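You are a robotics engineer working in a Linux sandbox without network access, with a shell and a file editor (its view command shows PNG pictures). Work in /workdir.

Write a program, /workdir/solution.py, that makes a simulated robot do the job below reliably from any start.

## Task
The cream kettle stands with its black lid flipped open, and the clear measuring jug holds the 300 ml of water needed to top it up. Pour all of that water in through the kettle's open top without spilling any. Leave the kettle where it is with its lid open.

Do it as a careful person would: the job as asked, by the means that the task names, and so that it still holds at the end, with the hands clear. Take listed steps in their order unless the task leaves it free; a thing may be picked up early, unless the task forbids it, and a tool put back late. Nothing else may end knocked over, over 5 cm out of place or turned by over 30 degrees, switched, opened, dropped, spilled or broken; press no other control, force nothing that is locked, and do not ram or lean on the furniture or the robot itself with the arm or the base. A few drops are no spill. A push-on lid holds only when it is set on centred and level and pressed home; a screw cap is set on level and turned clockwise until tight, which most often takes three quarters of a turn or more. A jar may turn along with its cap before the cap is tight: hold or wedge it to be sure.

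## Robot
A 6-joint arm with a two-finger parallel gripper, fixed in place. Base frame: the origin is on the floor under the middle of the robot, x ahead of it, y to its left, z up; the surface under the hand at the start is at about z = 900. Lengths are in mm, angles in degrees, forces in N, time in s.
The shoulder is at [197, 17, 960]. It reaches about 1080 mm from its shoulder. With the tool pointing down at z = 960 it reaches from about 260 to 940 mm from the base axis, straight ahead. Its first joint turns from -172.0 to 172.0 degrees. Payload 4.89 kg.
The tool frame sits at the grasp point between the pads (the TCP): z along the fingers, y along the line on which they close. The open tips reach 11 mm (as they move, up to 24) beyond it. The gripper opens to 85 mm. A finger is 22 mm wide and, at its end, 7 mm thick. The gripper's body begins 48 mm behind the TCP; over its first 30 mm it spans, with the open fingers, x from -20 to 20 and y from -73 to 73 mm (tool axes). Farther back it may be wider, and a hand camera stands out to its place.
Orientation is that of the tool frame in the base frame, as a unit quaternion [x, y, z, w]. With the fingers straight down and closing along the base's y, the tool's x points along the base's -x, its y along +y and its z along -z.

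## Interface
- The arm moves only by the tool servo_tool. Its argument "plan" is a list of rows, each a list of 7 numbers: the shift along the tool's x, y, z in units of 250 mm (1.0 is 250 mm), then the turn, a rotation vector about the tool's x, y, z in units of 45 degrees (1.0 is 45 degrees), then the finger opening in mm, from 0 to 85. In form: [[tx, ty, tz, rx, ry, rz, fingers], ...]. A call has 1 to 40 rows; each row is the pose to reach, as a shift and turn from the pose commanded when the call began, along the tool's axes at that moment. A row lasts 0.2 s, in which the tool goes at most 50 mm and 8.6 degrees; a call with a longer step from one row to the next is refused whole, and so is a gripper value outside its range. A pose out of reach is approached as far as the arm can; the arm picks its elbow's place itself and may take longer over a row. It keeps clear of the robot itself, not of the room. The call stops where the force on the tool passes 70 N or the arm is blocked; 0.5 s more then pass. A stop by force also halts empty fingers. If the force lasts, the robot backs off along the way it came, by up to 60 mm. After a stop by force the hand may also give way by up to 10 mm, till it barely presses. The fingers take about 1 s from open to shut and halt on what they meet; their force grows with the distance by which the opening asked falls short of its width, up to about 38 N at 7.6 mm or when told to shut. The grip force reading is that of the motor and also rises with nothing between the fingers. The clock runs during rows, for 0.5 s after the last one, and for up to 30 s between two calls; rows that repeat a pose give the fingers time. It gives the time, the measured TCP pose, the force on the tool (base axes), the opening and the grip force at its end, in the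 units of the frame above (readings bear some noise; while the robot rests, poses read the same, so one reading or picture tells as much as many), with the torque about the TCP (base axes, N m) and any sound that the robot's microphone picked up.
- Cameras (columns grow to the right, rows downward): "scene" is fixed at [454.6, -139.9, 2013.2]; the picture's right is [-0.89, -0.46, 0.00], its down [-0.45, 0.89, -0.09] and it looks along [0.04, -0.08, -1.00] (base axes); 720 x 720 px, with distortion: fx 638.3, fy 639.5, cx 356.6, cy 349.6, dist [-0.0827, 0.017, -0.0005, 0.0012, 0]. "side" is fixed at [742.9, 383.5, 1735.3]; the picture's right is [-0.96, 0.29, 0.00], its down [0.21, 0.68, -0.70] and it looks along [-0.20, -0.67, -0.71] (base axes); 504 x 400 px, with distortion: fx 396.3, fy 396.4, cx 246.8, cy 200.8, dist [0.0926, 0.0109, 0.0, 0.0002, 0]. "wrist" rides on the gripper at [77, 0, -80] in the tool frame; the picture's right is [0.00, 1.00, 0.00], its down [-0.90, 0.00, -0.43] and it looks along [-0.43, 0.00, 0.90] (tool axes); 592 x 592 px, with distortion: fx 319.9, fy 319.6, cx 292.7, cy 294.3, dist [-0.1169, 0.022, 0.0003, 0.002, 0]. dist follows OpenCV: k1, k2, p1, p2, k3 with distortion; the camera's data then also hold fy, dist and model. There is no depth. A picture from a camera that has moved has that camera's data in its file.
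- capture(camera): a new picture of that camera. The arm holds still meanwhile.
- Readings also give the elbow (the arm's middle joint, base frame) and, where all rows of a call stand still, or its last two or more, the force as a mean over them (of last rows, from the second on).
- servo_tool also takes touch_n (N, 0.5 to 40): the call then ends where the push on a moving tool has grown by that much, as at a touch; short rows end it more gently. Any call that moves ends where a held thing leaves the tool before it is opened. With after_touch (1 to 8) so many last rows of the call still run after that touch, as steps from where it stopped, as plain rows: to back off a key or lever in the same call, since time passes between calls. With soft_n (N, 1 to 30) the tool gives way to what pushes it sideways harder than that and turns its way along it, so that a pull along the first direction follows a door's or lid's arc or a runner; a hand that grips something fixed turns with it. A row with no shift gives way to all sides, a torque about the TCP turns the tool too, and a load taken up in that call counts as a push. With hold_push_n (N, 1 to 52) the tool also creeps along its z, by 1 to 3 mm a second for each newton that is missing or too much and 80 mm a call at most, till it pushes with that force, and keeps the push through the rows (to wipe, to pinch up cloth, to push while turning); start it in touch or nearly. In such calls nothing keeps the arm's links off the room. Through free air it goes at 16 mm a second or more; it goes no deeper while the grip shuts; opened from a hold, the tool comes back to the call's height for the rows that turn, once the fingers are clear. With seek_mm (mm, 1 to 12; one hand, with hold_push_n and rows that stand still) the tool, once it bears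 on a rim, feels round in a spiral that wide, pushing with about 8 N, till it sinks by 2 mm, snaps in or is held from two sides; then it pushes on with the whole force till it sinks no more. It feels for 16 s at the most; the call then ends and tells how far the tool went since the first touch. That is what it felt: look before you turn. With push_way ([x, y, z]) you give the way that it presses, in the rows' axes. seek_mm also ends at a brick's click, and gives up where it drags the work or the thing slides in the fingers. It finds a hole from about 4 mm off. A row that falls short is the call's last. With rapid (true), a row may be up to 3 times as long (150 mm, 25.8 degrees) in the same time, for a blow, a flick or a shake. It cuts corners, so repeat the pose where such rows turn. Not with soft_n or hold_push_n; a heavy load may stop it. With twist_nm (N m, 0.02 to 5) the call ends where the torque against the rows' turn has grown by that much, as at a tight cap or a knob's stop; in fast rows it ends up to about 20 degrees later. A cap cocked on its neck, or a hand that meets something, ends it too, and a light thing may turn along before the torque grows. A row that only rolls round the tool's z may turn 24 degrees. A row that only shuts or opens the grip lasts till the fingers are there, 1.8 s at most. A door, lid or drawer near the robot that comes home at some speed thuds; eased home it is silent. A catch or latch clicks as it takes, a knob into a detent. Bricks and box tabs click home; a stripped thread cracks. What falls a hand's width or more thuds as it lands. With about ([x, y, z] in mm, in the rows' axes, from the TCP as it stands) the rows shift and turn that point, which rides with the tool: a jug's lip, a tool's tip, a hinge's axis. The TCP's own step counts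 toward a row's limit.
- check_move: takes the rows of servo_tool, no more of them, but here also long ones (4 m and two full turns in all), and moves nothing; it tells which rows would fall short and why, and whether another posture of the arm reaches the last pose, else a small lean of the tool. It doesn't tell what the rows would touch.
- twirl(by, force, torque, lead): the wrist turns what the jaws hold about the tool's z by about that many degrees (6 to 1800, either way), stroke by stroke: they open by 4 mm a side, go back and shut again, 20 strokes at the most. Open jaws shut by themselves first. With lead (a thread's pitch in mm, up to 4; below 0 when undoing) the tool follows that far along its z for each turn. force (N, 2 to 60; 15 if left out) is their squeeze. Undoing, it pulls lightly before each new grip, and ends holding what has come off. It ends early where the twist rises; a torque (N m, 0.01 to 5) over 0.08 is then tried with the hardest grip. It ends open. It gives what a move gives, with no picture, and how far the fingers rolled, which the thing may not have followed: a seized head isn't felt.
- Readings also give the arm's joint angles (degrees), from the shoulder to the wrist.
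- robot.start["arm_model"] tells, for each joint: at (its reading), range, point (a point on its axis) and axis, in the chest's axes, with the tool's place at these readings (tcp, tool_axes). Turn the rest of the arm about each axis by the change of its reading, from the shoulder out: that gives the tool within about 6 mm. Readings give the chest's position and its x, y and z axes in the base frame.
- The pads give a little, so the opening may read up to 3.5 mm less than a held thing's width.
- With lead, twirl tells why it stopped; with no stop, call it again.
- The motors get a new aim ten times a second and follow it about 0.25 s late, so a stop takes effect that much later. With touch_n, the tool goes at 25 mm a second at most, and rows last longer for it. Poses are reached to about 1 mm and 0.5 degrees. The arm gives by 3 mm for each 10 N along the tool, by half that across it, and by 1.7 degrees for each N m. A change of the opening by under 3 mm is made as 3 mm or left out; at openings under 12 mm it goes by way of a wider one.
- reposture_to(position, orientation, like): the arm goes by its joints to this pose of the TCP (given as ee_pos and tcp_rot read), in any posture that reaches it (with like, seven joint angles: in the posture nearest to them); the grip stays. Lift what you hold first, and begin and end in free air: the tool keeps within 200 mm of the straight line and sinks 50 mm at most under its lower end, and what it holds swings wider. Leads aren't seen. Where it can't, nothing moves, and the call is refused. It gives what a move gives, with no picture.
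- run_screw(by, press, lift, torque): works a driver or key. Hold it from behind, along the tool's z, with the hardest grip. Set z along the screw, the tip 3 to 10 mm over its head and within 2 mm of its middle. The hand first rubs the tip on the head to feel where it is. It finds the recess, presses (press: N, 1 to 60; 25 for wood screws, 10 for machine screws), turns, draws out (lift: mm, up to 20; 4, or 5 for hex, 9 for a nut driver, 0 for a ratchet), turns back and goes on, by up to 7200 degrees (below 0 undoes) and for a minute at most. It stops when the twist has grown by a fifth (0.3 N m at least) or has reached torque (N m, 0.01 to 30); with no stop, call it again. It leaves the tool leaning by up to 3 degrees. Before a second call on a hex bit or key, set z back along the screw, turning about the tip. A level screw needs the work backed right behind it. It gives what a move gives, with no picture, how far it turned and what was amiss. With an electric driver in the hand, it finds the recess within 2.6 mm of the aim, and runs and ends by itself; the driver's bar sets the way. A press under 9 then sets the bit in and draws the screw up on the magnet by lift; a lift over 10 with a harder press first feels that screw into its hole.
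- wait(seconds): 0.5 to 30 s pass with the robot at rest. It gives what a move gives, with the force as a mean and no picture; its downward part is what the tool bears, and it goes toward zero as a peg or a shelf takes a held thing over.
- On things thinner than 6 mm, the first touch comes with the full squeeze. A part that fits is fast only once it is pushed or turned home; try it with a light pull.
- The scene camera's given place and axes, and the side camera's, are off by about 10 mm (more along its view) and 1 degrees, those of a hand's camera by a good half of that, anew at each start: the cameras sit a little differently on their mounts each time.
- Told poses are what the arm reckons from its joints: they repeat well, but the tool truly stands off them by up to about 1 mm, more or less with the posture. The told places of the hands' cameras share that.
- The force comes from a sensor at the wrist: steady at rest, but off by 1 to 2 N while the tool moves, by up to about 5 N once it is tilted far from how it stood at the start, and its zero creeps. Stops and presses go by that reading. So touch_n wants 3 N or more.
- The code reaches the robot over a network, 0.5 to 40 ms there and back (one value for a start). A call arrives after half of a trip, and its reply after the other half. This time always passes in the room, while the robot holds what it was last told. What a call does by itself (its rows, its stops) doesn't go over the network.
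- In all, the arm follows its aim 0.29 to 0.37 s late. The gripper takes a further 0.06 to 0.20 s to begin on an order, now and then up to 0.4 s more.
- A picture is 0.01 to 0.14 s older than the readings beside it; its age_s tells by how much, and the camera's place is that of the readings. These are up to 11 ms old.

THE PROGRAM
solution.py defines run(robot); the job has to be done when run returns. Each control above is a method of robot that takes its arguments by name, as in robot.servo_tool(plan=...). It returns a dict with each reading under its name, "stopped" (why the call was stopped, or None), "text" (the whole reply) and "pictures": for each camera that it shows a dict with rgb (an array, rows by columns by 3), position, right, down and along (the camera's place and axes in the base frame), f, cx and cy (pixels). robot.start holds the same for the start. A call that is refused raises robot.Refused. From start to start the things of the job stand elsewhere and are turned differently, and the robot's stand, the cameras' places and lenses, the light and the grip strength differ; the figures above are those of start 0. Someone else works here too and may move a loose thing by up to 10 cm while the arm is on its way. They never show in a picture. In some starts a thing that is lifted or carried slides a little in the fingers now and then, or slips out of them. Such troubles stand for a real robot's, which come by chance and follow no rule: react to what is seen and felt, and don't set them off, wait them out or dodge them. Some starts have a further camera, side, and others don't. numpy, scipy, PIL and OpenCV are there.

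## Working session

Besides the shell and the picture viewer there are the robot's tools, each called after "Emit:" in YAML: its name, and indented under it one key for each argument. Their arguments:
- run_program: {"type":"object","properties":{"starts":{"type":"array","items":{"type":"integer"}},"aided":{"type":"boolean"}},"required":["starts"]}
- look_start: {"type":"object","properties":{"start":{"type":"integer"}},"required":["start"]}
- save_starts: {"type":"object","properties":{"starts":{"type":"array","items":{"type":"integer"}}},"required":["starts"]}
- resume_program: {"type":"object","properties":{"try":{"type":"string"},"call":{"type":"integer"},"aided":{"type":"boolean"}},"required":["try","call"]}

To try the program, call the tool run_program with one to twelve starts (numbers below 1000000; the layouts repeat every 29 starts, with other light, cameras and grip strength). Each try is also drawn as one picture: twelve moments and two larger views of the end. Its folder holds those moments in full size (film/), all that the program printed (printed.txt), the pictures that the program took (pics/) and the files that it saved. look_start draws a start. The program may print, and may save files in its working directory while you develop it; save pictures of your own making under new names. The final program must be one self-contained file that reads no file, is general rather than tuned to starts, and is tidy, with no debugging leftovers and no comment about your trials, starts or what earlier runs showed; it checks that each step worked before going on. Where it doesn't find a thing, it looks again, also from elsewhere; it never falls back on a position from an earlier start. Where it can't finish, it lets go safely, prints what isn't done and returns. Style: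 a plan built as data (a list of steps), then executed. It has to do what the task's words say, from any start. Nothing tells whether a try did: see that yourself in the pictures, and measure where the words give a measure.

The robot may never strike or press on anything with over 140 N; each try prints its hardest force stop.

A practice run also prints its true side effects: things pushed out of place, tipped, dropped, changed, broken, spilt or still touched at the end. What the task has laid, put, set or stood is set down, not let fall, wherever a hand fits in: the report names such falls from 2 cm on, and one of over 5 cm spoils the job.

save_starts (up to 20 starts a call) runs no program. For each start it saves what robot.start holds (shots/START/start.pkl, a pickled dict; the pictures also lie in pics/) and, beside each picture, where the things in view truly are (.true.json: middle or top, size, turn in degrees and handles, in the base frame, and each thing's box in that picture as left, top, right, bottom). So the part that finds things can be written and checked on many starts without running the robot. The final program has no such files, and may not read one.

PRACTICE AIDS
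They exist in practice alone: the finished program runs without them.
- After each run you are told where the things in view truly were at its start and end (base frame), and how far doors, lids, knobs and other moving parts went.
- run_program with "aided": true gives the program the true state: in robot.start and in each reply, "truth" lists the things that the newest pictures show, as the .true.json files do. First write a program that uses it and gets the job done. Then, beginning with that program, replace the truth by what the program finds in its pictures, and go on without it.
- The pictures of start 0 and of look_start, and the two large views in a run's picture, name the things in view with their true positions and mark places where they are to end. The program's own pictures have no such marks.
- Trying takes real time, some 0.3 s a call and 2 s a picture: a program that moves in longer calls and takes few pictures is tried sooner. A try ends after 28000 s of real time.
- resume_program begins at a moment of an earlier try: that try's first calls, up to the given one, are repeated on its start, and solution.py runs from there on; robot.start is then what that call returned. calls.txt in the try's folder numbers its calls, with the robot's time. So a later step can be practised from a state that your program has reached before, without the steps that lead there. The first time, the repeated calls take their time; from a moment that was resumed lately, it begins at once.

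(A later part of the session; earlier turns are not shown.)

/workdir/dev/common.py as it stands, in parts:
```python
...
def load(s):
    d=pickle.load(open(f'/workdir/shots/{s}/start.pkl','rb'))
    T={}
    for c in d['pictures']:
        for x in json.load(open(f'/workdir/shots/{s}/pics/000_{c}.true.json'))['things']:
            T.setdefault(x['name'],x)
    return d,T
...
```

```bash
cd /workdir; ls; ls dev runs; cat dev/base.py dev/kin.py dev/common.py dev/cal.py
```

```text
dev
pics
runs
shots
solution.py
start0
dev:
base.py
cal.py
common.py
crop.py
e1.py
e2.py
e3.py
e4.py
e5.py
e6.py
geo.py
jm.py
kin.py
list.py
sheet.py
t1.py
t2.py
tr.py

runs:
003_start1
004_start6
005_start1
006_start1
007_start6
008_start18
008_start33
008_start35
008_start37
008_start4
008_start47
008_start7
008_start8
009_start0
009_start11
009_start13
009_start15
009_start2
009_start20
009_start22
009_start25
009_start26
009_start27
009_start5
009_start6
import numpy as np, pickle
from scipy.spatial.transform import Rotation as Ro
Z=np.array([0,0,1.])
def unit(v): v=np.asarray(v,float); return v/np.linalg.norm(v)
def rot(axis,deg): return Ro.from_rotvec(unit(axis)*np.radians(deg)).as_matrix()
def az(d): return np.array([np.cos(np.radians(d)),np.sin(np.radians(d)),0])
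def T(R,p): M=np.eye(4); M[:3,:3]=R; M[:3,3]=p; return M
def meas(r): return T(Ro.from_quat(r['tcp_rot']).as_matrix(),r['ee_pos'])
def brief(r): return f"t{r['time']} p{r['ee_pos']} F{r['contact_force']} M{r['torque']} w{r['width']} g{r['gripper_force']} q{r['joint angles']} stop={r['stopped']}"
class Arm:
    def __init__(s,robot):
        s.r=robot; s.last=robot.start; s.cmd=meas(robot.start); s.grip=85; s.log=[]
    def rows(s,poses,**kw):
        i=0
        while i<len(poses):
            rows=[];inv=np.linalg.inv(s.cmd)
            for M in poses[i:i+40]:
                D=inv@M; rv=Ro.from_matrix(D[:3,:3]).as_rotvec(degrees=True)
                if np.linalg.norm(rv)>150: break
                rows.append([*map(float,D[:3,3]/250),*map(float,rv/45),float(s.grip)])
            i+=len(rows)
            s.last=s.r.servo_tool(plan=rows,**kw)
            s.cmd=poses[i-1]
            if s.last['stopped']:
                s.cmd=meas(s.last); print('STOP',s.last['text']); break
        return s.last
    def line(s,A,B,v=40,w=7,ease=False):
        rv=Ro.from_matrix(A[:3,:3].T@B[:3,:3]).as_rotvec()
        n=max(1,int(np.ceil(max(np.linalg.norm(B[:3,3]-A[:3,3])/v,np.degrees(np.linalg.norm(rv))/w)*(1.6 if ease else 1))))
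        ts=np.arange(1,n+1)/n
        if ease: ts=(1-np.cos(np.pi*ts))/2
        return [T(A[:3,:3]@Ro.from_rotvec(rv*t).as_matrix(),A[:3,3]*(1-t)+B[:3,3]*t) for t in ts]
    def go(s,B,v=40,w=7,ease=False,**kw):
        return s.rows(s.line(s.cmd,B,v,w,ease)+[B],**kw)
    def fingers(s,w,n=3):
        s.grip=w; return s.rows([s.cmd]*n)
    def shot(s,name,cam='wrist'):
        r=s.r.capture(camera=cam); p=r['pictures'][cam]
        s.log.append(dict(name=name,cam=cam,pic=p,tool=meas(r) if 'tcp_rot' in r else meas(s.last),truth=r.get('truth'),width=s.last['width']))
        return r
    def save(s): pickle.dump(s.log,open('log.pkl','wb'))
def thing(r,name): return [x for x in r['truth'] if x['name']==name][0]
def view(target,dist,heading,lean,off=12):
    # camera looks at target along a direction leaning by lean from straight down toward heading
    h=az(heading); d=-Z*np.cos(np.radians(lean))+h*np.sin(np.radians(lean))
    y=np.cross(Z,h)
    a=lean-off
    z=-Z*np.cos(np.radians(a))+h*np.sin(np.radians(a))
    R=np.c_[np.cross(y,z),y,z]
    return T(R,np.array(target)-d*dist-R@[77,0,-80])
class Kin:
    def __init__(s,start):
        m=start['arm_model']; C=np.array(start['chest axes']).T; o=np.array(start['chest position'])
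        s.idx=[i for i,a in enumerate(m['axis']) if np.any(a)]
        s.at=np.array(m['at'])[s.idx]; s.rng=np.array(m['range'])[s.idx]
        s.pt=np.array(m['point'])[s.idx]@C.T+o; s.ax=np.array([unit(C@m['axis'][i]) for i in s.idx])
        s.tool=meas(start)
    def fk(s,q):
        M=np.eye(4); P=[];A=[]
        for p,a,d in zip(s.pt,s.ax,q-s.at):
            P.append(M[:3,:3]@p+M[:3,3]); A.append(M[:3,:3]@a)
            R=Ro.from_rotvec(a*np.radians(d)).as_matrix(); M=M@T(R,p-R@p)
        return M@s.tool,np.array(P),np.array(A)
    def ik(s,G,q):
        q=np.array(q,float)
        for _ in range(30):
            M,P,A=s.fk(q)
            e=np.r_[(G[:3,3]-M[:3,3])/300,Ro.from_matrix(G[:3,:3]@M[:3,:3].T).as_rotvec()]
            if np.linalg.norm(e)<1e-3: return q
            J=np.r_[np.cross(A,M[:3,3]-P).T/300,A.T]
            d=np.linalg.solve(J.T@J+1e-4*np.eye(6),J.T@e); q=q+np.degrees(d)*min(1,.4/np.abs(d).max())
        return None
def jugpose(lip,heading,tilt):
    h=az(heading); R0=np.c_[-h,np.cross(Z,-h),Z]; R=rot(np.cross(Z,h),tilt)@R0
    return T(R,np.array(lip)-R@[-72,0,143])
def grasp(phi,x=92,z=108,flip=1):
    zz=np.array([-np.sin(np.radians(phi)),0,-np.cos(np.radians(phi))]); y=np.array([0,-1.,0])*flip
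    return T(np.c_[np.cross(y,zz),y,zz],[x,0,z])
def side(psi,d=12,z=90,x=95):
    # tool comes from the jug's left (looking along the spout = -x): -y side
    zz=np.array([0,np.sin(np.radians(psi)),-np.cos(np.radians(psi))]); xx=np.array([0,np.cos(np.radians(psi)),np.sin(np.radians(psi))])
    return T(np.c_[xx,np.cross(zz,xx),zz],np.array([x,0,z])-d*zz)
def jugT(j):
    h=az(j['yaw']); c=np.array(j['centre'])-14.3*h; c[2]=900
    return T(np.c_[h,np.cross(Z,h),Z],c)
def sh(v): return T(np.eye(3),v)
def jinfo(r):
    j=[x for x in r['truth'] if x['name']=='measuring jug']
    if not j: return 'no jug'
    j=j[0]; M=np.linalg.inv(meas(r))
    return f"jug {j['centre']} yaw {j['yaw']} tilt {j['tilt']} in tool c {np.round((M@[*j['centre'],1])[:3])} h {np.round((M@[*j['handles'][0],1])[:3])}"
def q6(r): return np.delete(np.array(r['joint angles'],float),2)
def q7(q): return [float(x) for x in np.insert(q,2,0)]
def planar(c,yaw): h=az(yaw); return T(np.c_[h,np.cross(Z,h),Z],[c[0],c[1],900])
import pickle,json,numpy as np,cv2
def load(s):
    d=pickle.load(open(f'/workdir/shots/{s}/start.pkl','rb'))
    T={}
    for c in d['pictures']:
        for x in json.load(open(f'/workdir/shots/{s}/pics/000_{c}.true.json'))['things']:
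            T.setdefault(x['name'],x)
    return d,T
def proj(p,P):
    P=np.atleast_2d(np.asarray(P,float))
    R=np.array([p['right'],p['down'],p['along']],float)
    q=(P-np.array(p['position']))@R.T
    x,y=q[:,0]/q[:,2],q[:,1]/q[:,2]
    k1,k2,p1,p2,k3=p.get('dist',[0]*5); r2=x*x+y*y; s=1+k1*r2+k2*r2**2+k3*r2**3
    xd=x*s+2*p1*x*y+p2*(r2+2*x*x); yd=y*s+p1*(r2+2*y*y)+2*p2*x*y
    return np.c_[p['f']*xd+p['cx'],p.get('fy',p['f'])*yd+p['cy']]
def ray(p,uv):
    K=np.array([[p['f'],0,p['cx']],[0,p.get('fy',p['f']),p['cy']],[0,0,1.]])
    n=cv2.undistortPoints(np.array(uv,float).reshape(-1,1,2),K,np.array(p['dist'],float)).reshape(-1,2)
    R=np.array([p['right'],p['down'],p['along']],float)
    return np.c_[n,np.ones(len(n))]@R
def onz(p,uv,z):
    r=ray(p,uv); o=np.array(p['position']); return o+r*((z-o[2])/r[:,2])[:,None]
U=np.array([1,1,0])/2**.5; V=np.array([1,-1,0])/2**.5
def kaxis(T):
    k=np.array(T['kettle']['centre'])-31.5*U; k[2]=0; return k
def uv(T,P):
    P=np.atleast_2d(P)-kaxis(T); return np.c_[P@U,P@V,P[:,2]]
import pickle,numpy as np,cv2,time,sys
from scipy.spatial.transform import Rotation as Ro
from scipy.optimize import least_squares
from common import *
np.set_printoptions(precision=2,suppress=True,linewidth=160)
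def axes(p): return np.array([p['right'],p['down'],p['along']],float)
def corrected(p,x):
    q=dict(p); A=axes(p); u,_,v=np.linalg.svd(A); A=u@v
    q['position']=np.array(p['position'])+x[:3]@A
    q['right'],q['down'],q['along']=Ro.from_rotvec(np.radians(x[3:6])).as_matrix()@A
    if len(x)>7:
        q['f']=p['f']+x[7]; q['fy']=p['fy']+x[7]; q['cx']=p['cx']+x[8]; q['cy']=p['cy']+x[9]; q['dist']=np.array(p['dist'])+[x[10]/100,0,0,0,0]
    return q
def matches(pics):
    sift=cv2.SIFT_create(3000,contrastThreshold=0.015,enable_precise_upscale=True)
    F=[]
    for p in pics:
        g=cv2.cvtColor(p['rgb'],cv2.COLOR_RGB2GRAY)
        k,d=sift.detectAndCompute(g,None); F.append((np.array([a.pt for a in k]),d))
    M=[]
    for i in range(len(pics)):
        for j in range(i):
            m=cv2.BFMatcher().knnMatch(F[i][1],F[j][1],k=2)
            m=np.array([(a.queryIdx,a.trainIdx) for a,b in m if a.distance<.75*b.distance])
            if len(m)<5: continue
            a,b=F[i][0][m[:,0]],F[j][0][m[:,1]]
            A,B=onz(pics[i],a,900),onz(pics[j],b,900)
            ok=np.linalg.norm(A-B,axis=1)<25
            if ok.sum()>8: M.append((i,j,a[ok],b[ok]))
    return M
def calibrate(pics,extra=0,per=False):
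    M=matches(pics)
    def cams(x):
        q=[corrected(p,x[:7+extra]) for p in pics]
        if per: q=[corrected(p,x[7+extra+6*i:13+extra+6*i]) for i,p in enumerate(q)]
        return q
    def res(x):
        q=cams(x)
        return np.concatenate([proj(q[j],onz(q[i],a,x[6]))-b for i,j,a,b in M])
    x=np.r_[np.zeros(6),900,np.zeros(extra),np.zeros(6*len(pics)*per)]
    for sc in (8,3,1.5,1,1):
        w=1/np.sqrt(1+(res(x)**2).sum(1)/sc**2)[:,None]
        x=least_squares(lambda x:np.r_[(res(x)*w).ravel(),x[:3]/5,x[3:6]*2,(x[6]-900)/2,x[7+extra:]*np.tile([3,3,3,15,15,15],len(pics)*per)],x).x
    r=res(x); print('n',len(r),'x',x[:7+extra],'med',np.median(abs(r)))
    if per: print(x[7+extra:].reshape(-1,6))
    return cams(x)
if __name__=='__main__':
    L=pickle.load(open(sys.argv[1],'rb')); pics=[l['pic'] for l in L]
    calibrate(pics); calibrate(pics,4); q=calibrate(pics,0,True); calibrate(pics,4,True)
    for sub in ([0,1,2],[0,1,8],[1,2,3],[0,2,8,9],[4,6,7]): calibrate([pics[i] for i in sub])
    pickle.dump(q,open('/tmp/cal.pkl','wb'))
```

```bash
cd /workdir; cat dev/e6.py; cat dev/e3.py; cat dev/e5.py; cat dev/sheet.py dev/crop.py
```

```text
def run(robot):
    a=Arm(robot); j=thing(robot.start,'measuring jug'); k=thing(robot.start,'kettle')
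    a.log.append(dict(name='start',cam='wrist',pic=robot.start['pictures']['wrist'],tool=meas(robot.start),truth=robot.start['truth'],width=85))
    c=jugT(j)[:3,3]+[0,0,80]; kk=np.array(k['centre'])-31.5*az(45); kk[2]=1080
    rad=np.degrees(np.arctan2(c[1],c[0]-60))
    views=[('s',[620,-80,900],600,25,28),('s',[620,-80,900],600,-45,28)]
    views+=[('j',c,380,h,22) for h in ((rad-100,rad-10,45) if (c-kk)@az(-45)<-150 else (-90,-45,0))]
    views+=[('k',kk,360,h,42) for h in (-15,-60)]
    for n,t,d,h,l in views:
        a.go(view(t,d,h,l)); a.shot(n)
    a.save()
def run(robot):
    a=Arm(robot); K=Kin(robot.start); k=thing(robot.start,'kettle')
    kk=np.array(k['centre'])-31.5*az(45); kk[2]=0
    def say(n):
        print(n,brief(a.last),jinfo(a.last))
        e=np.linalg.inv(a.cmd)@meas(a.last)
        assert np.linalg.norm(e[:3,3])<12, 'lost'
    def jug():
        return thing(a.shot('j','scene'),'measuring jug')
    def posture(G,seed):
        q=K.ik(G,seed)
        a.last=robot.reposture_to(position=[float(x) for x in G[:3,3]],orientation=[float(x) for x in Ro.from_matrix(G[:3,:3]).as_quat()],like=q7(q)); a.cmd=meas(a.last); say('posture')
    def shift(c1,y1):
        j=jug(); J=jugT(j); y0=j['yaw']%360; y1=y1%360
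        flip=1 if max(y0,y1)<260 else -1
        g=grasp(0,90,108,flip)
        if flip<0: y0=(y0+180)%360-180; y1=(y1+180)%360-180
        G=J@g; caz=(y0+(0 if flip>0 else 180))%360
        q=K.ik(sh([0,0,150])@G,[-15,0,70,65,90,-15+180-caz]); a.grip=50
        posture(sh([0,0,150])@G,q)
        j2=jug()
        if np.linalg.norm(np.array(j2['centre'])-j['centre'])>3: print('MOVED',j2); return shift(c1,y1)
        a.go(sh([0,0,60])@G,v=25); say('pre')
        j2=jug()
        if np.linalg.norm(np.array(j2['centre'])-j['centre'])>3: print('MOVED2',j2); a.go(sh([0,0,150])@G); return shift(c1,y1)
        a.go(G,v=6,touch_n=4); say('in'); a.fingers(0,5); say('shut')
        a.go(sh([0,0,22])@G,v=5); say('lift'); a.shot('held')
        n=int(abs(y1-y0)/3)+10; ts=(1-np.cos(np.pi*np.arange(1,n+1)/n))/2
        a.rows([sh([0,0,22])@planar(J[:2,3]*(1-t)+np.array(c1[:2])*t,y0+(y1-y0)*t)@g for t in ts]); say('turned')
        a.go(sh([0,0,-22])@a.cmd,v=3); say('down'); a.fingers(50,4); a.go(sh([0,0,150])@a.cmd,v=25); say('left')
        return J[:3,3],y0
    j=jug(); home=None
    if abs(j['yaw']%360-225)>12: home=shift(kk+60*az(45)-290*az(-45),225)
    J=jugT(jug()); g=side(70,12,92); G=J@g
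    a.grip=24
    posture(T(G[:3,:3],[430,60,1300]),[-15,0,110,0,-110,15.])
    a.go(sh([0,0,100])@G@sh([0,0,-60])); J=jugT(jug()); G=J@g
    a.go(G@sh([0,0,-50]),v=25); a.shot('pre'); say('pre')
    a.go(G,v=6,touch_n=4); say('in')
    a.fingers(0,5); say('shut'); a.shot('shut')
    a.go(sh([0,0,20])@G,v=5); say('lift')
    a.go(sh([0,0,180])@G,v=15,ease=True); say('up'); a.shot('up')
    def tilt(t,lip): return jugpose(kk+lip,50,t)@g
    a.go(tilt(35,-110*az(45)-60*az(-45)+[0,0,1200]),v=15,w=3,ease=True); say('near')
    a.go(tilt(55,-15*az(45)+[0,0,1165]),v=10,w=2,ease=True); say('over'); a.shot('over','scene'); a.shot('over')
    for t0,t1 in ((55,65),(65,70),(70,75),(75,80),(80,90),(90,100)):
        ts=np.arange(t0,t1+.01,.5)[1:]
        a.rows([tilt(t,-15*az(45)+[0,0,np.interp(t,[55,85],[1165,1137])]) for t in ts]); say(f'tilt{t1}')
        if t1 in (75,80): a.shot('t','side'); a.shot('t','scene')
    a.last=robot.wait(seconds=3); say('wait'); a.shot('end')
    a.go(tilt(55,-15*az(45)+[0,0,1165]),v=10,w=3,ease=True); say('over')
    a.go(tilt(35,-110*az(45)-60*az(-45)+[0,0,1200]),v=15,w=3,ease=True)
    a.go(sh([0,0,180])@G,v=20,w=4,ease=True); say('back'); a.shot('back')
    a.go(sh([0,0,15])@G,v=20,ease=True); say('low')
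    a.go(sh([0,0,-3])@G,v=2,touch_n=4); say('down')
    a.fingers(24,4); a.go(a.cmd@sh([0,0,-50]),v=10); a.go(T(G[:3,:3],sh([0,0,200])[:3,3]+a.cmd[:3,3])); say('end')
    a.save()
def run(robot):
    a=Arm(robot); K=Kin(robot.start); k=thing(robot.start,'kettle')
    kk=np.array(k['centre'])-31.5*az(45); kk[2]=0
    out=open('trace.txt','w'); st=dict(held=False,ref=None,w=None,k=np.array(k['centre']))
    def jug(): return thing(a.last,'measuring jug')
    def note(n):
        j=jug(); print(n,brief(a.last),jinfo(a.last),file=out,flush=True)
        M=np.linalg.inv(meas(a.last)) if st['held'] else np.eye(4)
        v=np.r_[(M@[*j['centre'],1])[:3],(M@[*j['handles'][0],1])[:3]]
        if st['ref'] is not None and st['w']==st['held'] and abs(v-st['ref']).max()>3.5:
            print('EVENT',n,a.last['time'],np.round(v-st['ref']),file=out,flush=True); st['ref']=v; a.shot('ev')
            a.shot('ev','scene')
        if st['w']!=st['held']: st['ref']=v; st['w']=st['held']
        if st['held'] and a.last['width']<5: raise StopIteration
    def run(n,poses,**kw):
        for i in range(0,len(poses),8):
            a.rows(poses[i:i+8],**kw); note(n)
            if a.last['stopped']: break
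    def go(n,B,v=40,w=7,**kw): run(n,a.line(a.cmd,B,v,w)+[B],**kw)
    note('start'); g=side(70,12,92); G=jugT(jug())@g; a.grip=24
    P=T(G[:3,:3],[430,60,1300]); q=K.ik(P,[-15,0,110,0,-110,15.])
    a.last=robot.reposture_to(position=[430,60,1300],orientation=[float(x) for x in Ro.from_matrix(G[:3,:3]).as_quat()],like=q7(q)); a.cmd=meas(a.last); note('posture')
    def tilt(t,lip): return jugpose(kk+lip,50,t)@g
    for attempt in range(3):
      try:
        st['held']=False; a.grip=24
        G=jugT(jug())@g; go('above',sh([0,0,100])@G@sh([0,0,-60]),15)
        G=jugT(jug())@g; go('pre',G@sh([0,0,-55]),10)
        if abs(jugT(jug())@g-G).max()>3: go('out',sh([0,0,100])@a.cmd); continue
        go('in',G,6,touch_n=4)
        a.fingers(0,5); st['held']=True; note('shut'); a.shot('shut')
        go('lift',sh([0,0,20])@G,4); a.shot('lift'); go('up',sh([0,0,180])@G,10)
        go('near',tilt(35,-110*az(45)-60*az(-45)+[0,0,1200]),12,2)
        go('over',tilt(55,-15*az(45)+[0,0,1165]),8,1.5)
        run('tilt',[tilt(t,-15*az(45)+[0,0,np.interp(t,[55,85],[1165,1137])]) for t in np.arange(55.5,100,.7)])
        go('over',tilt(55,-15*az(45)+[0,0,1165]),10,3)
        go('near',tilt(35,-110*az(45)-60*az(-45)+[0,0,1200]),15,3)
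        go('back',sh([0,0,180])@G,20,4); go('low',sh([0,0,20])@G,15); go('down',sh([0,0,-3])@G,2,touch_n=4)
        st['held']=False; a.fingers(24,4); go('out',a.cmd@sh([0,0,-50]),10); go('end',sh([0,0,200])@a.cmd); break
      except StopIteration:
        if jug()['tilt']>10: break
        st['held']=False; a.fingers(24,4); go('out',a.cmd@sh([0,0,-50]),10); go('end',sh([0,0,100])@a.cmd)
    a.save()
import sys,cv2,numpy as np
out=sys.argv[1]; cols=int(sys.argv[2]); sz=int(sys.argv[3]); fs=sys.argv[4:]
ims=[]
for f in fs:
    im=cv2.imread(f); h,w=im.shape[:2]; s=sz/max(h,w); im=cv2.resize(im,(int(w*s),int(h*s)),interpolation=cv2.INTER_AREA if s<1 else cv2.INTER_CUBIC)
    c=np.zeros((sz,sz,3),np.uint8); c[:im.shape[0],:im.shape[1]]=im
    cv2.putText(c,f[-34:],(3,14),0,0.45,(0,255,255),1); ims.append(c)
while len(ims)%cols: ims.append(np.zeros((sz,sz,3),np.uint8))
cv2.imwrite(out,np.vstack([np.hstack(ims[i:i+cols]) for i in range(0,len(ims),cols)]))
import sys,cv2,json,numpy as np
ims=[]
name=sys.argv[1]
for s in sys.argv[2:]:
    im=cv2.imread(f'shots/{s}/pics/000_scene.png')
    t=[x for x in json.load(open(f'shots/{s}/pics/000_scene.true.json'))['things'] if x['name']==name][0]
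    l,tp,r,b=t['box']; cx,cy=(l+r)//2,(tp+b)//2; h=int(max(r-l,b-tp)*.6)
    im=cv2.copyMakeBorder(im,300,300,300,300,0)
    c=im[cy-h+300:cy+h+300,cx-h+300:cx+h+300]
    c=cv2.resize(c,(600,600),interpolation=cv2.INTER_CUBIC); cv2.putText(c,f"{s} yaw {t['yaw']}",(3,20),0,.7,(0,255,255),2); ims.append(c)
cv2.imwrite('/tmp/a.png',np.vstack([np.hstack(ims[i:i+3]) for i in range(0,len(ims),3)]))
```

```bash
cd /workdir; ls runs/009_start0 runs/009_start0/pics; cat > dev/dump.py <<'E'
import sys,pickle,cv2,os
for d in sys.argv[1:]:
    L=pickle.load(open(d+'/log.pkl','rb'))
    os.makedirs('/tmp/p',exist_ok=True)
    for i,l in enumerate(L): cv2.imwrite(f"/tmp/p/{os.path.basename(d)}_{i}{l['name']}.png",l['pic']['rgb'][...,::-1])
E
python dev/dump.py runs/009*; python dev/sheet.py /tmp/a.png 4 500 /tmp/p/009_start0_*; python dev/sheet.py /tmp/b.png 4 500 /tmp/p/009_start15_*
```

```text
runs/009_start0:
calls.txt
film
film.png
log.pkl
pics
printed.txt
solution.py

runs/009_start0/pics:
000_scene.json
000_scene.png
000_side.json
000_side.png
000_wrist.json
000_wrist.png
002_wrist.json
002_wrist.png
005_wrist.json
005_wrist.png
007_wrist.json
007_wrist.png
010_wrist.json
010_wrist.png
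012_wrist.json
012_wrist.png
015_wrist.json
015_wrist.png
017_wrist.json
017_wrist.png
```

View /tmp/a.png

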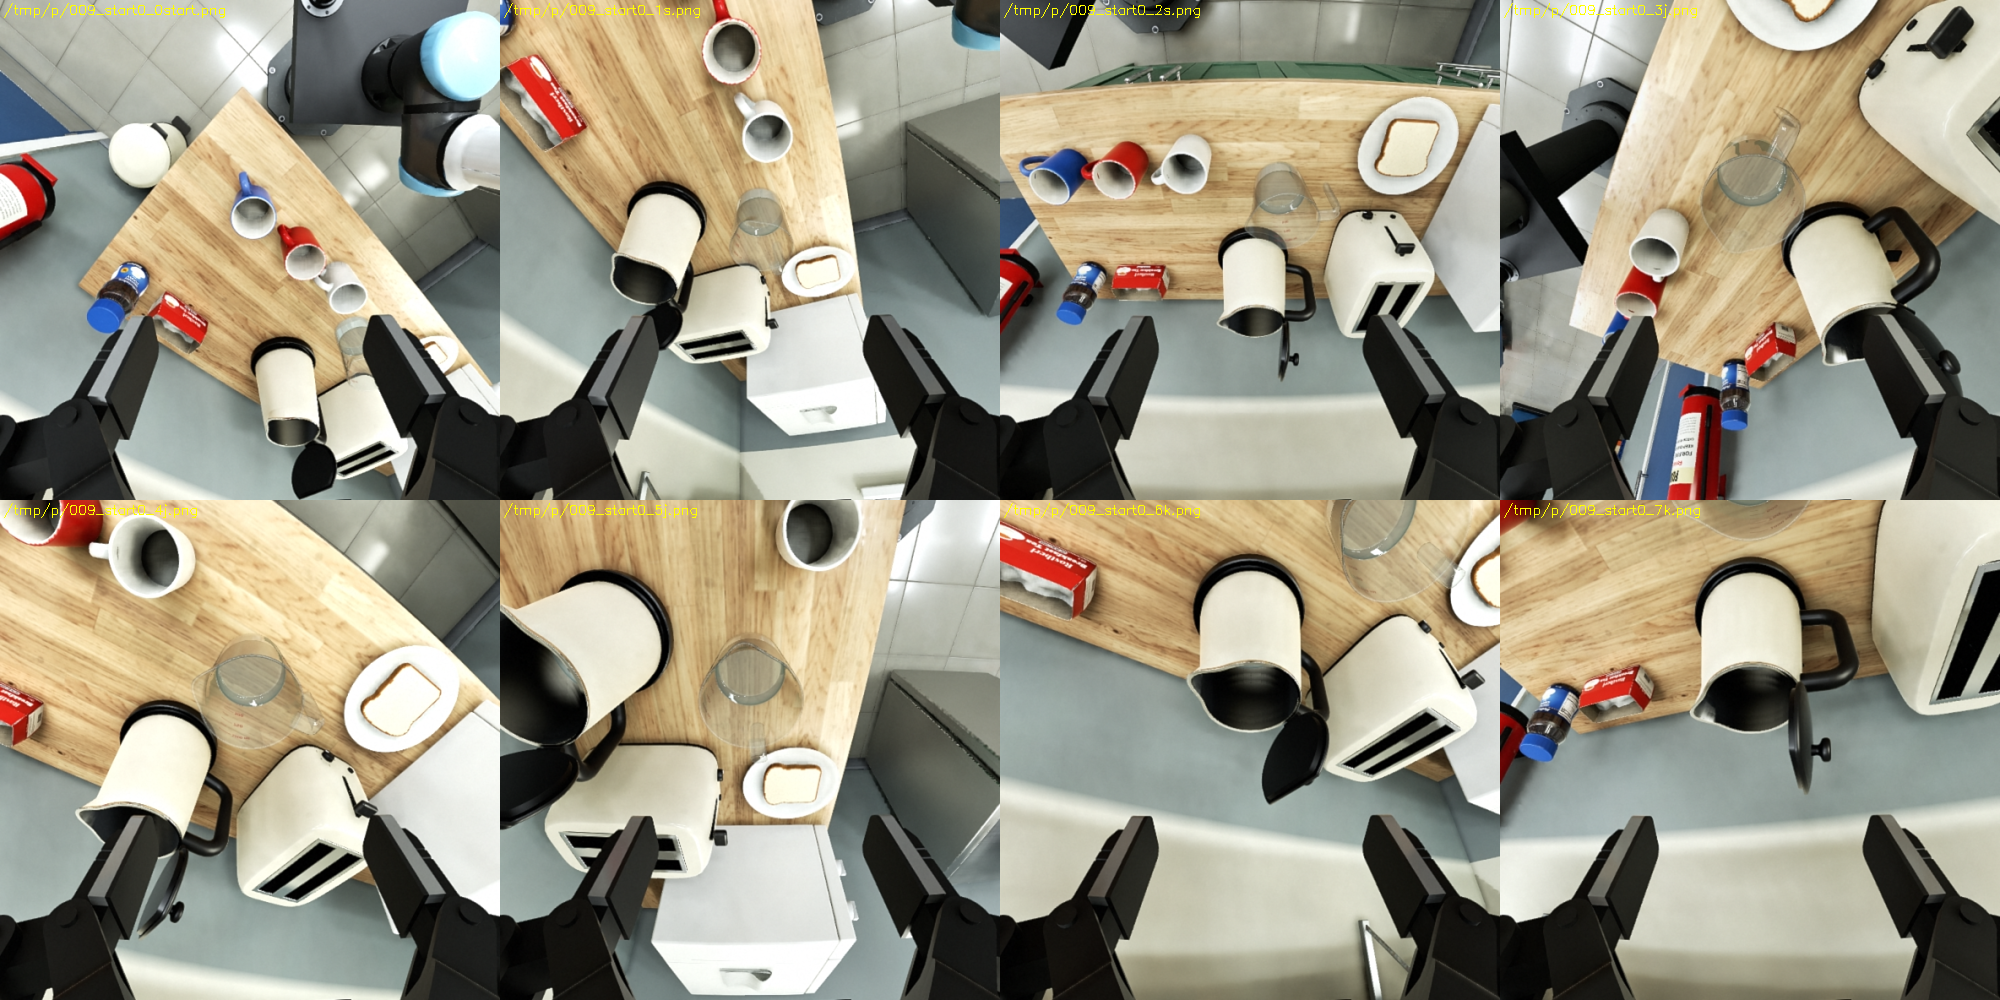

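View /tmp/b.png

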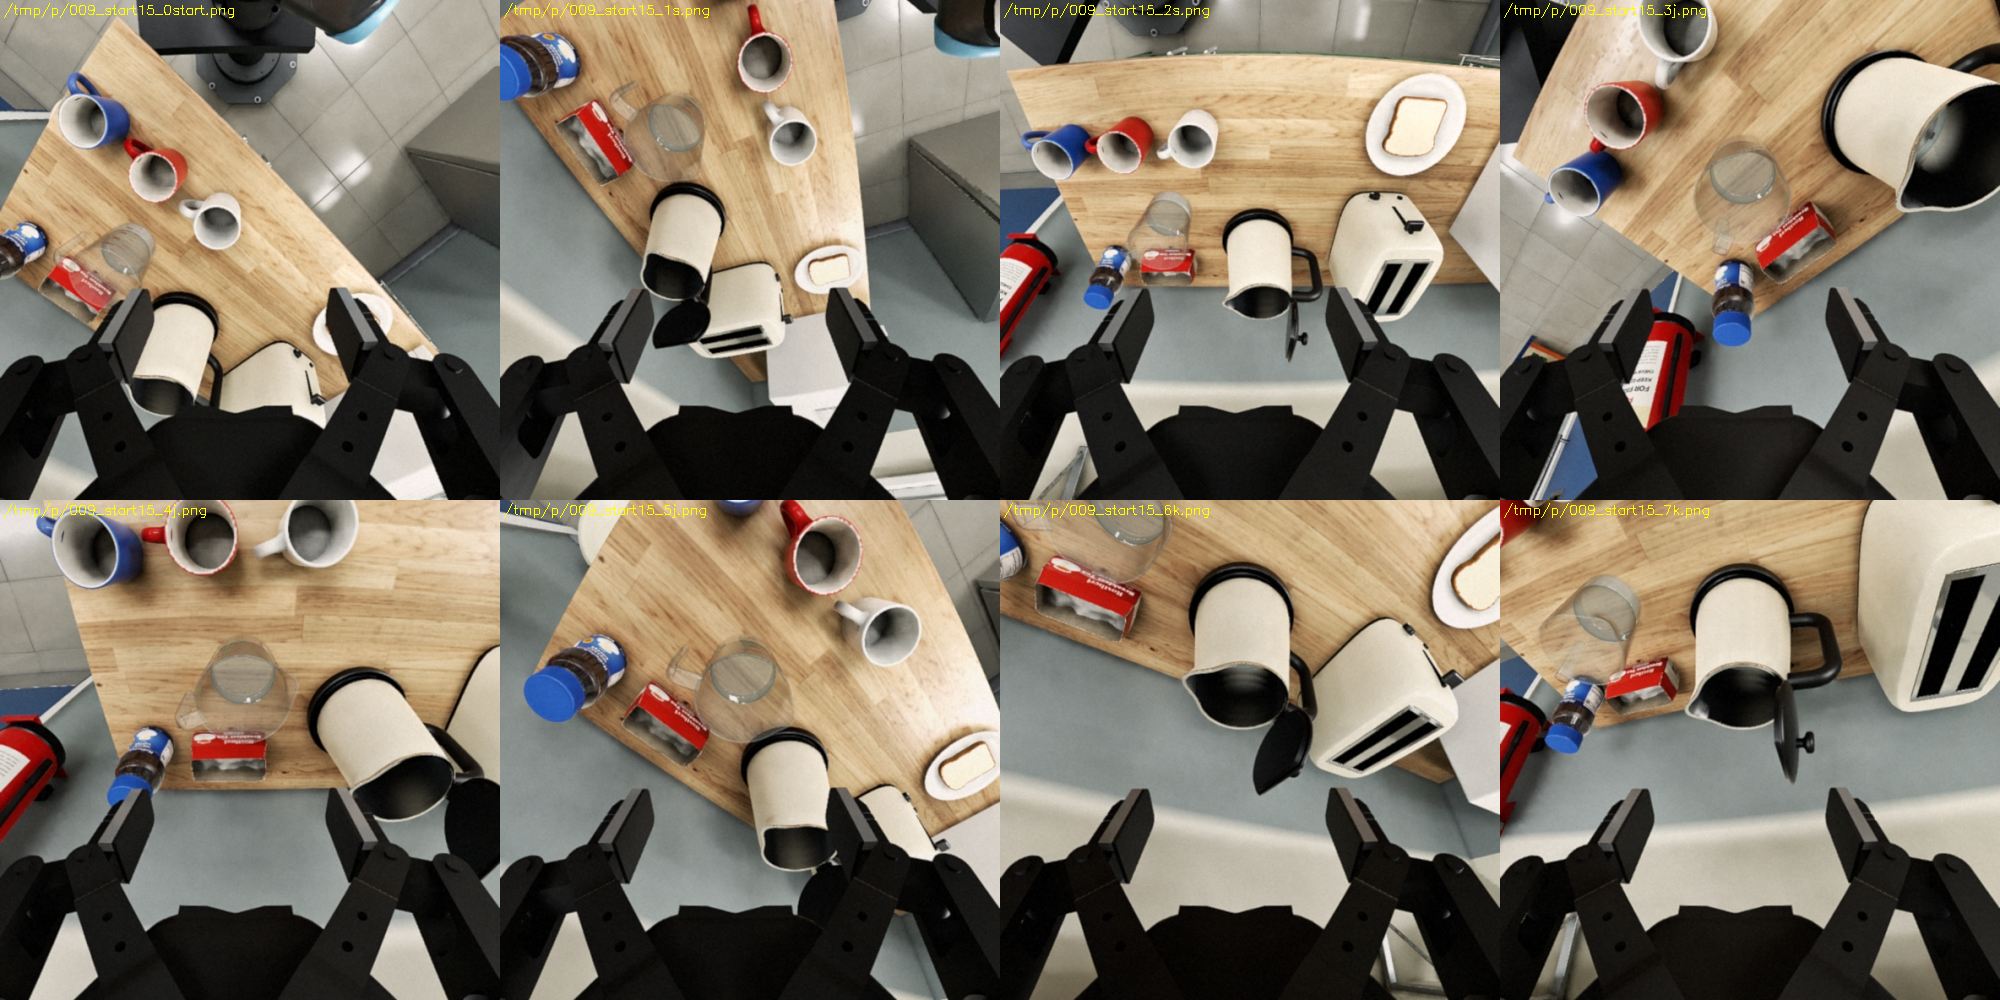

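```bash
cd /workdir/dev; cat > mount.py <<'E'
from common import *
from scipy.spatial.transform import Rotation as Ro
np.set_printoptions(precision=2,suppress=True,linewidth=200)
for s in range(40):
    d,T=load(s); p=d['pictures']['wrist']; R=Ro.from_quat(d['tcp_rot']).as_matrix()
    print(s,R.T@(np.array(p['position'])-d['ee_pos']),R.T@np.array(p['along']),R.T@np.array(p['right']),p['rgb'].shape,round(p['f']),list(d['pictures']),np.array(d['ee_pos']), d['joint angles'])
E
python mount.py
```

```text
0 [ 76.04  -0.06 -80.65] [-0.43 -0.    0.9 ] [-0.  1.  0.] (592, 592, 3) 320 ['scene', 'wrist', 'side'] [ 234.6 -309.3 1369.3] [-82.7, -11.6, 0.0, 64.8, 53.3, 89.9, -82.7]
1 [ 76.1   0.6 -80.5] [-0.43  0.    0.9 ] [0. 1. 0.] (592, 592, 3) 320 ['scene', 'wrist', 'side'] [ 279.  -269.7 1323.1] [-73.6, -16.2, 0.0, 76.0, 59.8, 90.0, -73.6]
2 [ 76.5   0.6 -80.5] [-0.43 -0.    0.9 ] [-0.  1.  0.] (592, 592, 3) 320 ['scene', 'wrist', 'side'] [ 345.  -177.4 1348.6] [-55.4, -15.8, 0.0, 71.4, 55.6, 90.0, -55.4]
3 [ 77.46  -0.6  -80.45] [-0.43  0.    0.9 ] [0. 1. 0.] (592, 592, 3) 320 ['scene', 'wrist', 'side'] [ 311.  -231.8 1322.5] [-65.8, -16.9, 0.0, 76.6, 59.6, 90.1, -65.8]
4 [ 76.2   -1.15 -80.5 ] [-0.43  0.    0.9 ] [-0.  1. -0.] (592, 592, 3) 320 ['scene', 'wrist', 'side'] [ 355.9 -251.1 1370.8] [-60.5, -7.1, 0.0, 61.0, 53.9, 90.0, -60.4]
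5 [ 77.2    1.05 -80.7 ] [-0.43 -0.    0.9 ] [-0.  1.  0.] (592, 592, 3) 320 ['scene', 'wrist', 'side'] [ 364.7  131.3 1323. ] [-0.5, -18.2, 0.0, 77.3, 59.1, 90.0, -0.6]
6 [ 77.4    0.45 -80.7 ] [-0.43  0.    0.9 ] [0. 1. 0.] (592, 592, 3) 320 ['scene', 'wrist', 'side'] [ 387.6  -15.7 1322.6] [-26.9, -18.7, 0.0, 77.7, 58.9, 90.0, -26.8]
7 [ 77.3  -0.6 -80.5] [-0.43  0.    0.9 ] [ 0.  1. -0.] (592, 592, 3) 320 ['scene', 'wrist', 'side'] [ 377.4   89.6 1322.8] [-8.2, -18.5, 0.0, 77.5, 59.0, 90.0, -8.2]
8 [ 75.7  -0.4 -80.6] [-0.43 -0.    0.9 ] [-0.  1. -0.] (592, 592, 3) 320 ['scene', 'wrist', 'side'] [ 331.8 -201.2 1342.9] [-59.8, -15.9, 0.0, 72.4, 56.5, 90.0, -59.9]
9 [ 77.16  -1.04 -80.45] [-0.43  0.    0.9 ] [0. 1. 0.] (592, 592, 3) 320 ['scene', 'wrist', 'side'] [ 382.5  -64.4 1322.8] [-35.3, -18.5, 0.0, 77.5, 58.9, 90.0, -35.3]
10 [ 76.1   0.8 -80.9] [-0.43  0.    0.9 ] [-0.  1. -0.] (592, 592, 3) 320 ['scene', 'wrist', 'side'] [ 375.   -98.9 1375.3] [-41.4, -14.1, 0.0, 65.4, 51.2, 90.0, -41.4]
11 [ 77.8  -0.7 -80.7] [-0.43  0.    0.9 ] [0. 1. 0.] (592, 592, 3) 320 ['scene', 'wrist', 'side'] [ 387.4  -21.5 1322.5] [-27.8, -18.7, 0.0, 77.7, 59.0, 90.0, -27.9]
12 [ 76.1   -0.15 -80.6 ] [-0.43 -0.    0.9 ] [0. 1. 0.] (592, 592, 3) 320 ['scene', 'wrist', 'side'] [ 345.  -177.7 1322.8] [-55.4, -17.7, 0.0, 77.0, 59.3, 90.0, -55.4]
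13 [ 77.6    0.76 -81.1 ] [-0.43  0.    0.9 ] [ 0.  1. -0.] (592, 592, 3) 320 ['scene', 'wrist', 'side'] [ 381.   -71.3 1322.8] [-36.5, -18.6, 0.0, 77.6, 59.0, 90.0, -36.7]
14 [ 73.4   0.5 -76. ] [-0.43  0.    0.9 ] [ 0.  1. -0.] (592, 592, 3) 320 ['scene', 'wrist', 'side'] [ 363.4 -233.3 1365.6] [-58.0, -8.3, 0.0, 62.9, 54.6, 90.0, -58.0]
15 [ 76.8   1.3 -80.7] [-0.43 -0.    0.9 ] [-0.  1.  0.] (592, 592, 3) 320 ['scene', 'wrist', 'side'] [ 387.9  -12.8 1322.7] [-26.3, -18.7, 0.0, 77.7, 59.0, 90.0, -26.3]
16 [ 75.9   0.8 -80.7] [-0.43  0.    0.9 ] [ 0.  1. -0.] (592, 592, 3) 320 ['scene', 'wrist', 'side'] [ 259.5 -288.4 1384.6] [-77.8, -10.7, 0.0, 61.3, 50.6, 90.0, -77.8]
17 [ 77.3  -1.1 -80.7] [-0.43 -0.    0.9 ] [-0.  1.  0.] (592, 592, 3) 320 ['scene', 'wrist', 'side'] [ 339.3 -331.6 1322.6] [-67.9, -4.8, 0.0, 67.2, 62.4, 90.0, -67.9]
18 [ 77.4   0.7 -80.8] [-0.43 -0.    0.9 ] [0. 1. 0.] (592, 592, 3) 320 ['scene', 'wrist', 'side'] [ 279.5 -380.5 1351.7] [-77.7, -1.8, 0.0, 59.6, 57.8, 90.0, -77.8]
19 [ 77.7  -0.7 -80.5] [-0.43  0.    0.9 ] [ 0.  1. -0.] (592, 592, 3) 320 ['scene', 'wrist', 'side'] [ 388.     9.  1365.9] [-22.5, -15.3, 0.0, 67.9, 52.6, 90.0, -22.6]
20 [ 76.8  -0.9 -80.5] [-0.43 -0.    0.9 ] [-0.  1.  0.] (592, 592, 3) 320 ['scene', 'wrist', 'side'] [ 318.9  221.6 1322.6] [17.4, -17.1, 0.0, 76.6, 59.6, 90.0, 17.4]
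21 [ 76.1   0.9 -80.7] [-0.43 -0.    0.9 ] [0. 1. 0.] (592, 592, 3) 320 ['scene', 'wrist', 'side'] [ 342.9  182.1 1375.1] [9.3, -13.4, 0.0, 64.9, 51.5, 90.0, 9.4]
22 [ 77.5    1.24 -81.  ] [-0.43  0.    0.9 ] [ 0.  1. -0.] (592, 592, 3) 320 ['scene', 'wrist', 'side'] [ 324.2 -212.9 1322.9] [-62.1, -17.3, 0.0, 76.7, 59.5, 90.0, -62.1]
23 [ 75.84   0.65 -80.85] [-0.43  0.    0.9 ] [ 0.  1. -0.] (592, 592, 3) 320 ['scene', 'wrist', 'side'] [ 377.9   88.3 1323.5] [-8.4, -18.5, 0.0, 77.4, 59.0, 89.9, -8.4]
24 [ 77.6  -0.3 -80.7] [-0.43  0.    0.9 ] [ 0.  1. -0.] (592, 592, 3) 320 ['scene', 'wrist', 'side'] [ 351.9 -163.5 1323.4] [-52.7, -17.9, 0.0, 77.1, 59.4, 90.1, -53.2]
25 [ 77.4   1.2 -80.7] [-0.43  0.    0.9 ] [-0.  1. -0.] (592, 592, 3) 320 ['scene', 'wrist', 'side'] [ 280.  269. 1323.] [28.0, -16.2, 0.0, 76.0, 59.8, 90.0, 28.0]
26 [ 76.4   -1.14 -80.8 ] [-0.43 -0.    0.9 ] [-0.  1.  0.] (592, 592, 3) 320 ['scene', 'wrist', 'side'] [ 384.5   53.3 1322.7] [-14.8, -18.6, 0.0, 77.6, 58.9, 89.9, -14.7]
27 [ 75.8   0.6 -80.7] [-0.43 -0.    0.9 ] [-0.  1.  0.] (592, 592, 3) 320 ['scene', 'wrist', 'side'] [ 375.4  -99.3 1371.8] [-41.4, -14.4, 0.0, 66.2, 51.8, 90.0, -41.2]
28 [ 76.46  -0.05 -80.25] [-0.43  0.    0.9 ] [-0.  1. -0.] (592, 592, 3) 320 ['scene', 'wrist', 'side'] [ 383.4   54.9 1347.2] [-14.5, -16.8, 0.0, 72.2, 55.3, 90.0, -14.4]
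29 [ 76.9  -1.  -80.7] [-0.43 -0.    0.9 ] [-0.  1. -0.] (592, 592, 3) 320 ['scene', 'wrist', 'side'] [ 387.3  -23.1 1322.8] [-28.1, -18.7, 0.0, 77.6, 59.0, 90.0, -28.1]
30 [ 75.82   0.21 -80.8 ] [-0.43  0.    0.9 ] [ 0.  1. -0.] (592, 592, 3) 320 ['scene', 'wrist', 'side'] [ 351.  -164.1 1342.1] [-53.0, -16.3, 0.0, 72.7, 56.2, 90.1, -52.9]
31 [ 78.1   -0.06 -80.7 ] [-0.43  0.    0.9 ] [-0.  1. -0.] (592, 592, 3) 320 ['scene', 'wrist', 'side'] [ 362.  -141.  1348.3] [-48.8, -16.1, 0.0, 71.6, 55.5, 90.0, -48.7]
32 [ 75.8   0.6 -80.8] [-0.43  0.    0.9 ] [0. 1. 0.] (592, 592, 3) 320 ['scene', 'wrist', 'side'] [ 431.2   99.7 1322.9] [-5.4, -11.3, 0.0, 72.6, 61.3, 90.0, -5.4]
33 [ 76.9    1.27 -80.7 ] [-0.43 -0.    0.9 ] [-0.  1.  0.] (592, 592, 3) 320 ['scene', 'wrist', 'side'] [ 322.3  216.  1322.8] [16.2, -17.2, 0.0, 76.7, 59.6, 89.9, 16.0]
34 [ 77.64   0.03 -80.46] [-0.43  0.    0.9 ] [-0.  1. -0.] (592, 592, 3) 320 ['scene', 'wrist', 'side'] [ 382.8  -61.  1343. ] [-34.8, -17.2, 0.0, 73.3, 56.2, 90.0, -34.6]
35 [ 77.9    0.54 -80.5 ] [-0.43 -0.    0.9 ] [-0.  1.  0.] (592, 592, 3) 320 ['scene', 'wrist', 'side'] [ 248.  -404.3 1377.4] [-82.5, 1.4, 0.0, 51.9, 53.4, 90.0, -82.5]
36 [ 77.54   0.7  -80.66] [-0.43 -0.    0.9 ] [-0.  1.  0.] (592, 592, 3) 320 ['scene', 'wrist', 'side'] [ 375.   100.4 1322.9] [-6.2, -18.4, 0.0, 77.5, 59.1, 90.0, -6.2]
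37 [ 77.1   0.6 -80.5] [-0.43 -0.    0.9 ] [-0.  1. -0.] (592, 592, 3) 320 ['scene', 'wrist', 'side'] [ 366.4  127.3 1322.8] [-1.3, -18.3, 0.0, 77.4, 59.1, 90.0, -1.3]
38 [ 75.7    0.57 -81.  ] [-0.43  0.    0.9 ] [0. 1. 0.] (592, 592, 3) 320 ['scene', 'wrist', 'side'] [ 372.9 -107.4 1364.6] [-42.7, -15.1, 0.0, 68.0, 53.1, 90.1, -42.5]
39 [ 76.04  -0.55 -80.55] [-0.43 -0.    0.9 ] [-0.  1.  0.] (592, 592, 3) 320 ['scene', 'wrist', 'side'] [ 350.   167.5 1323.4] [6.5, -17.8, 0.0, 77.0, 59.3, 90.1, 6.4]
```

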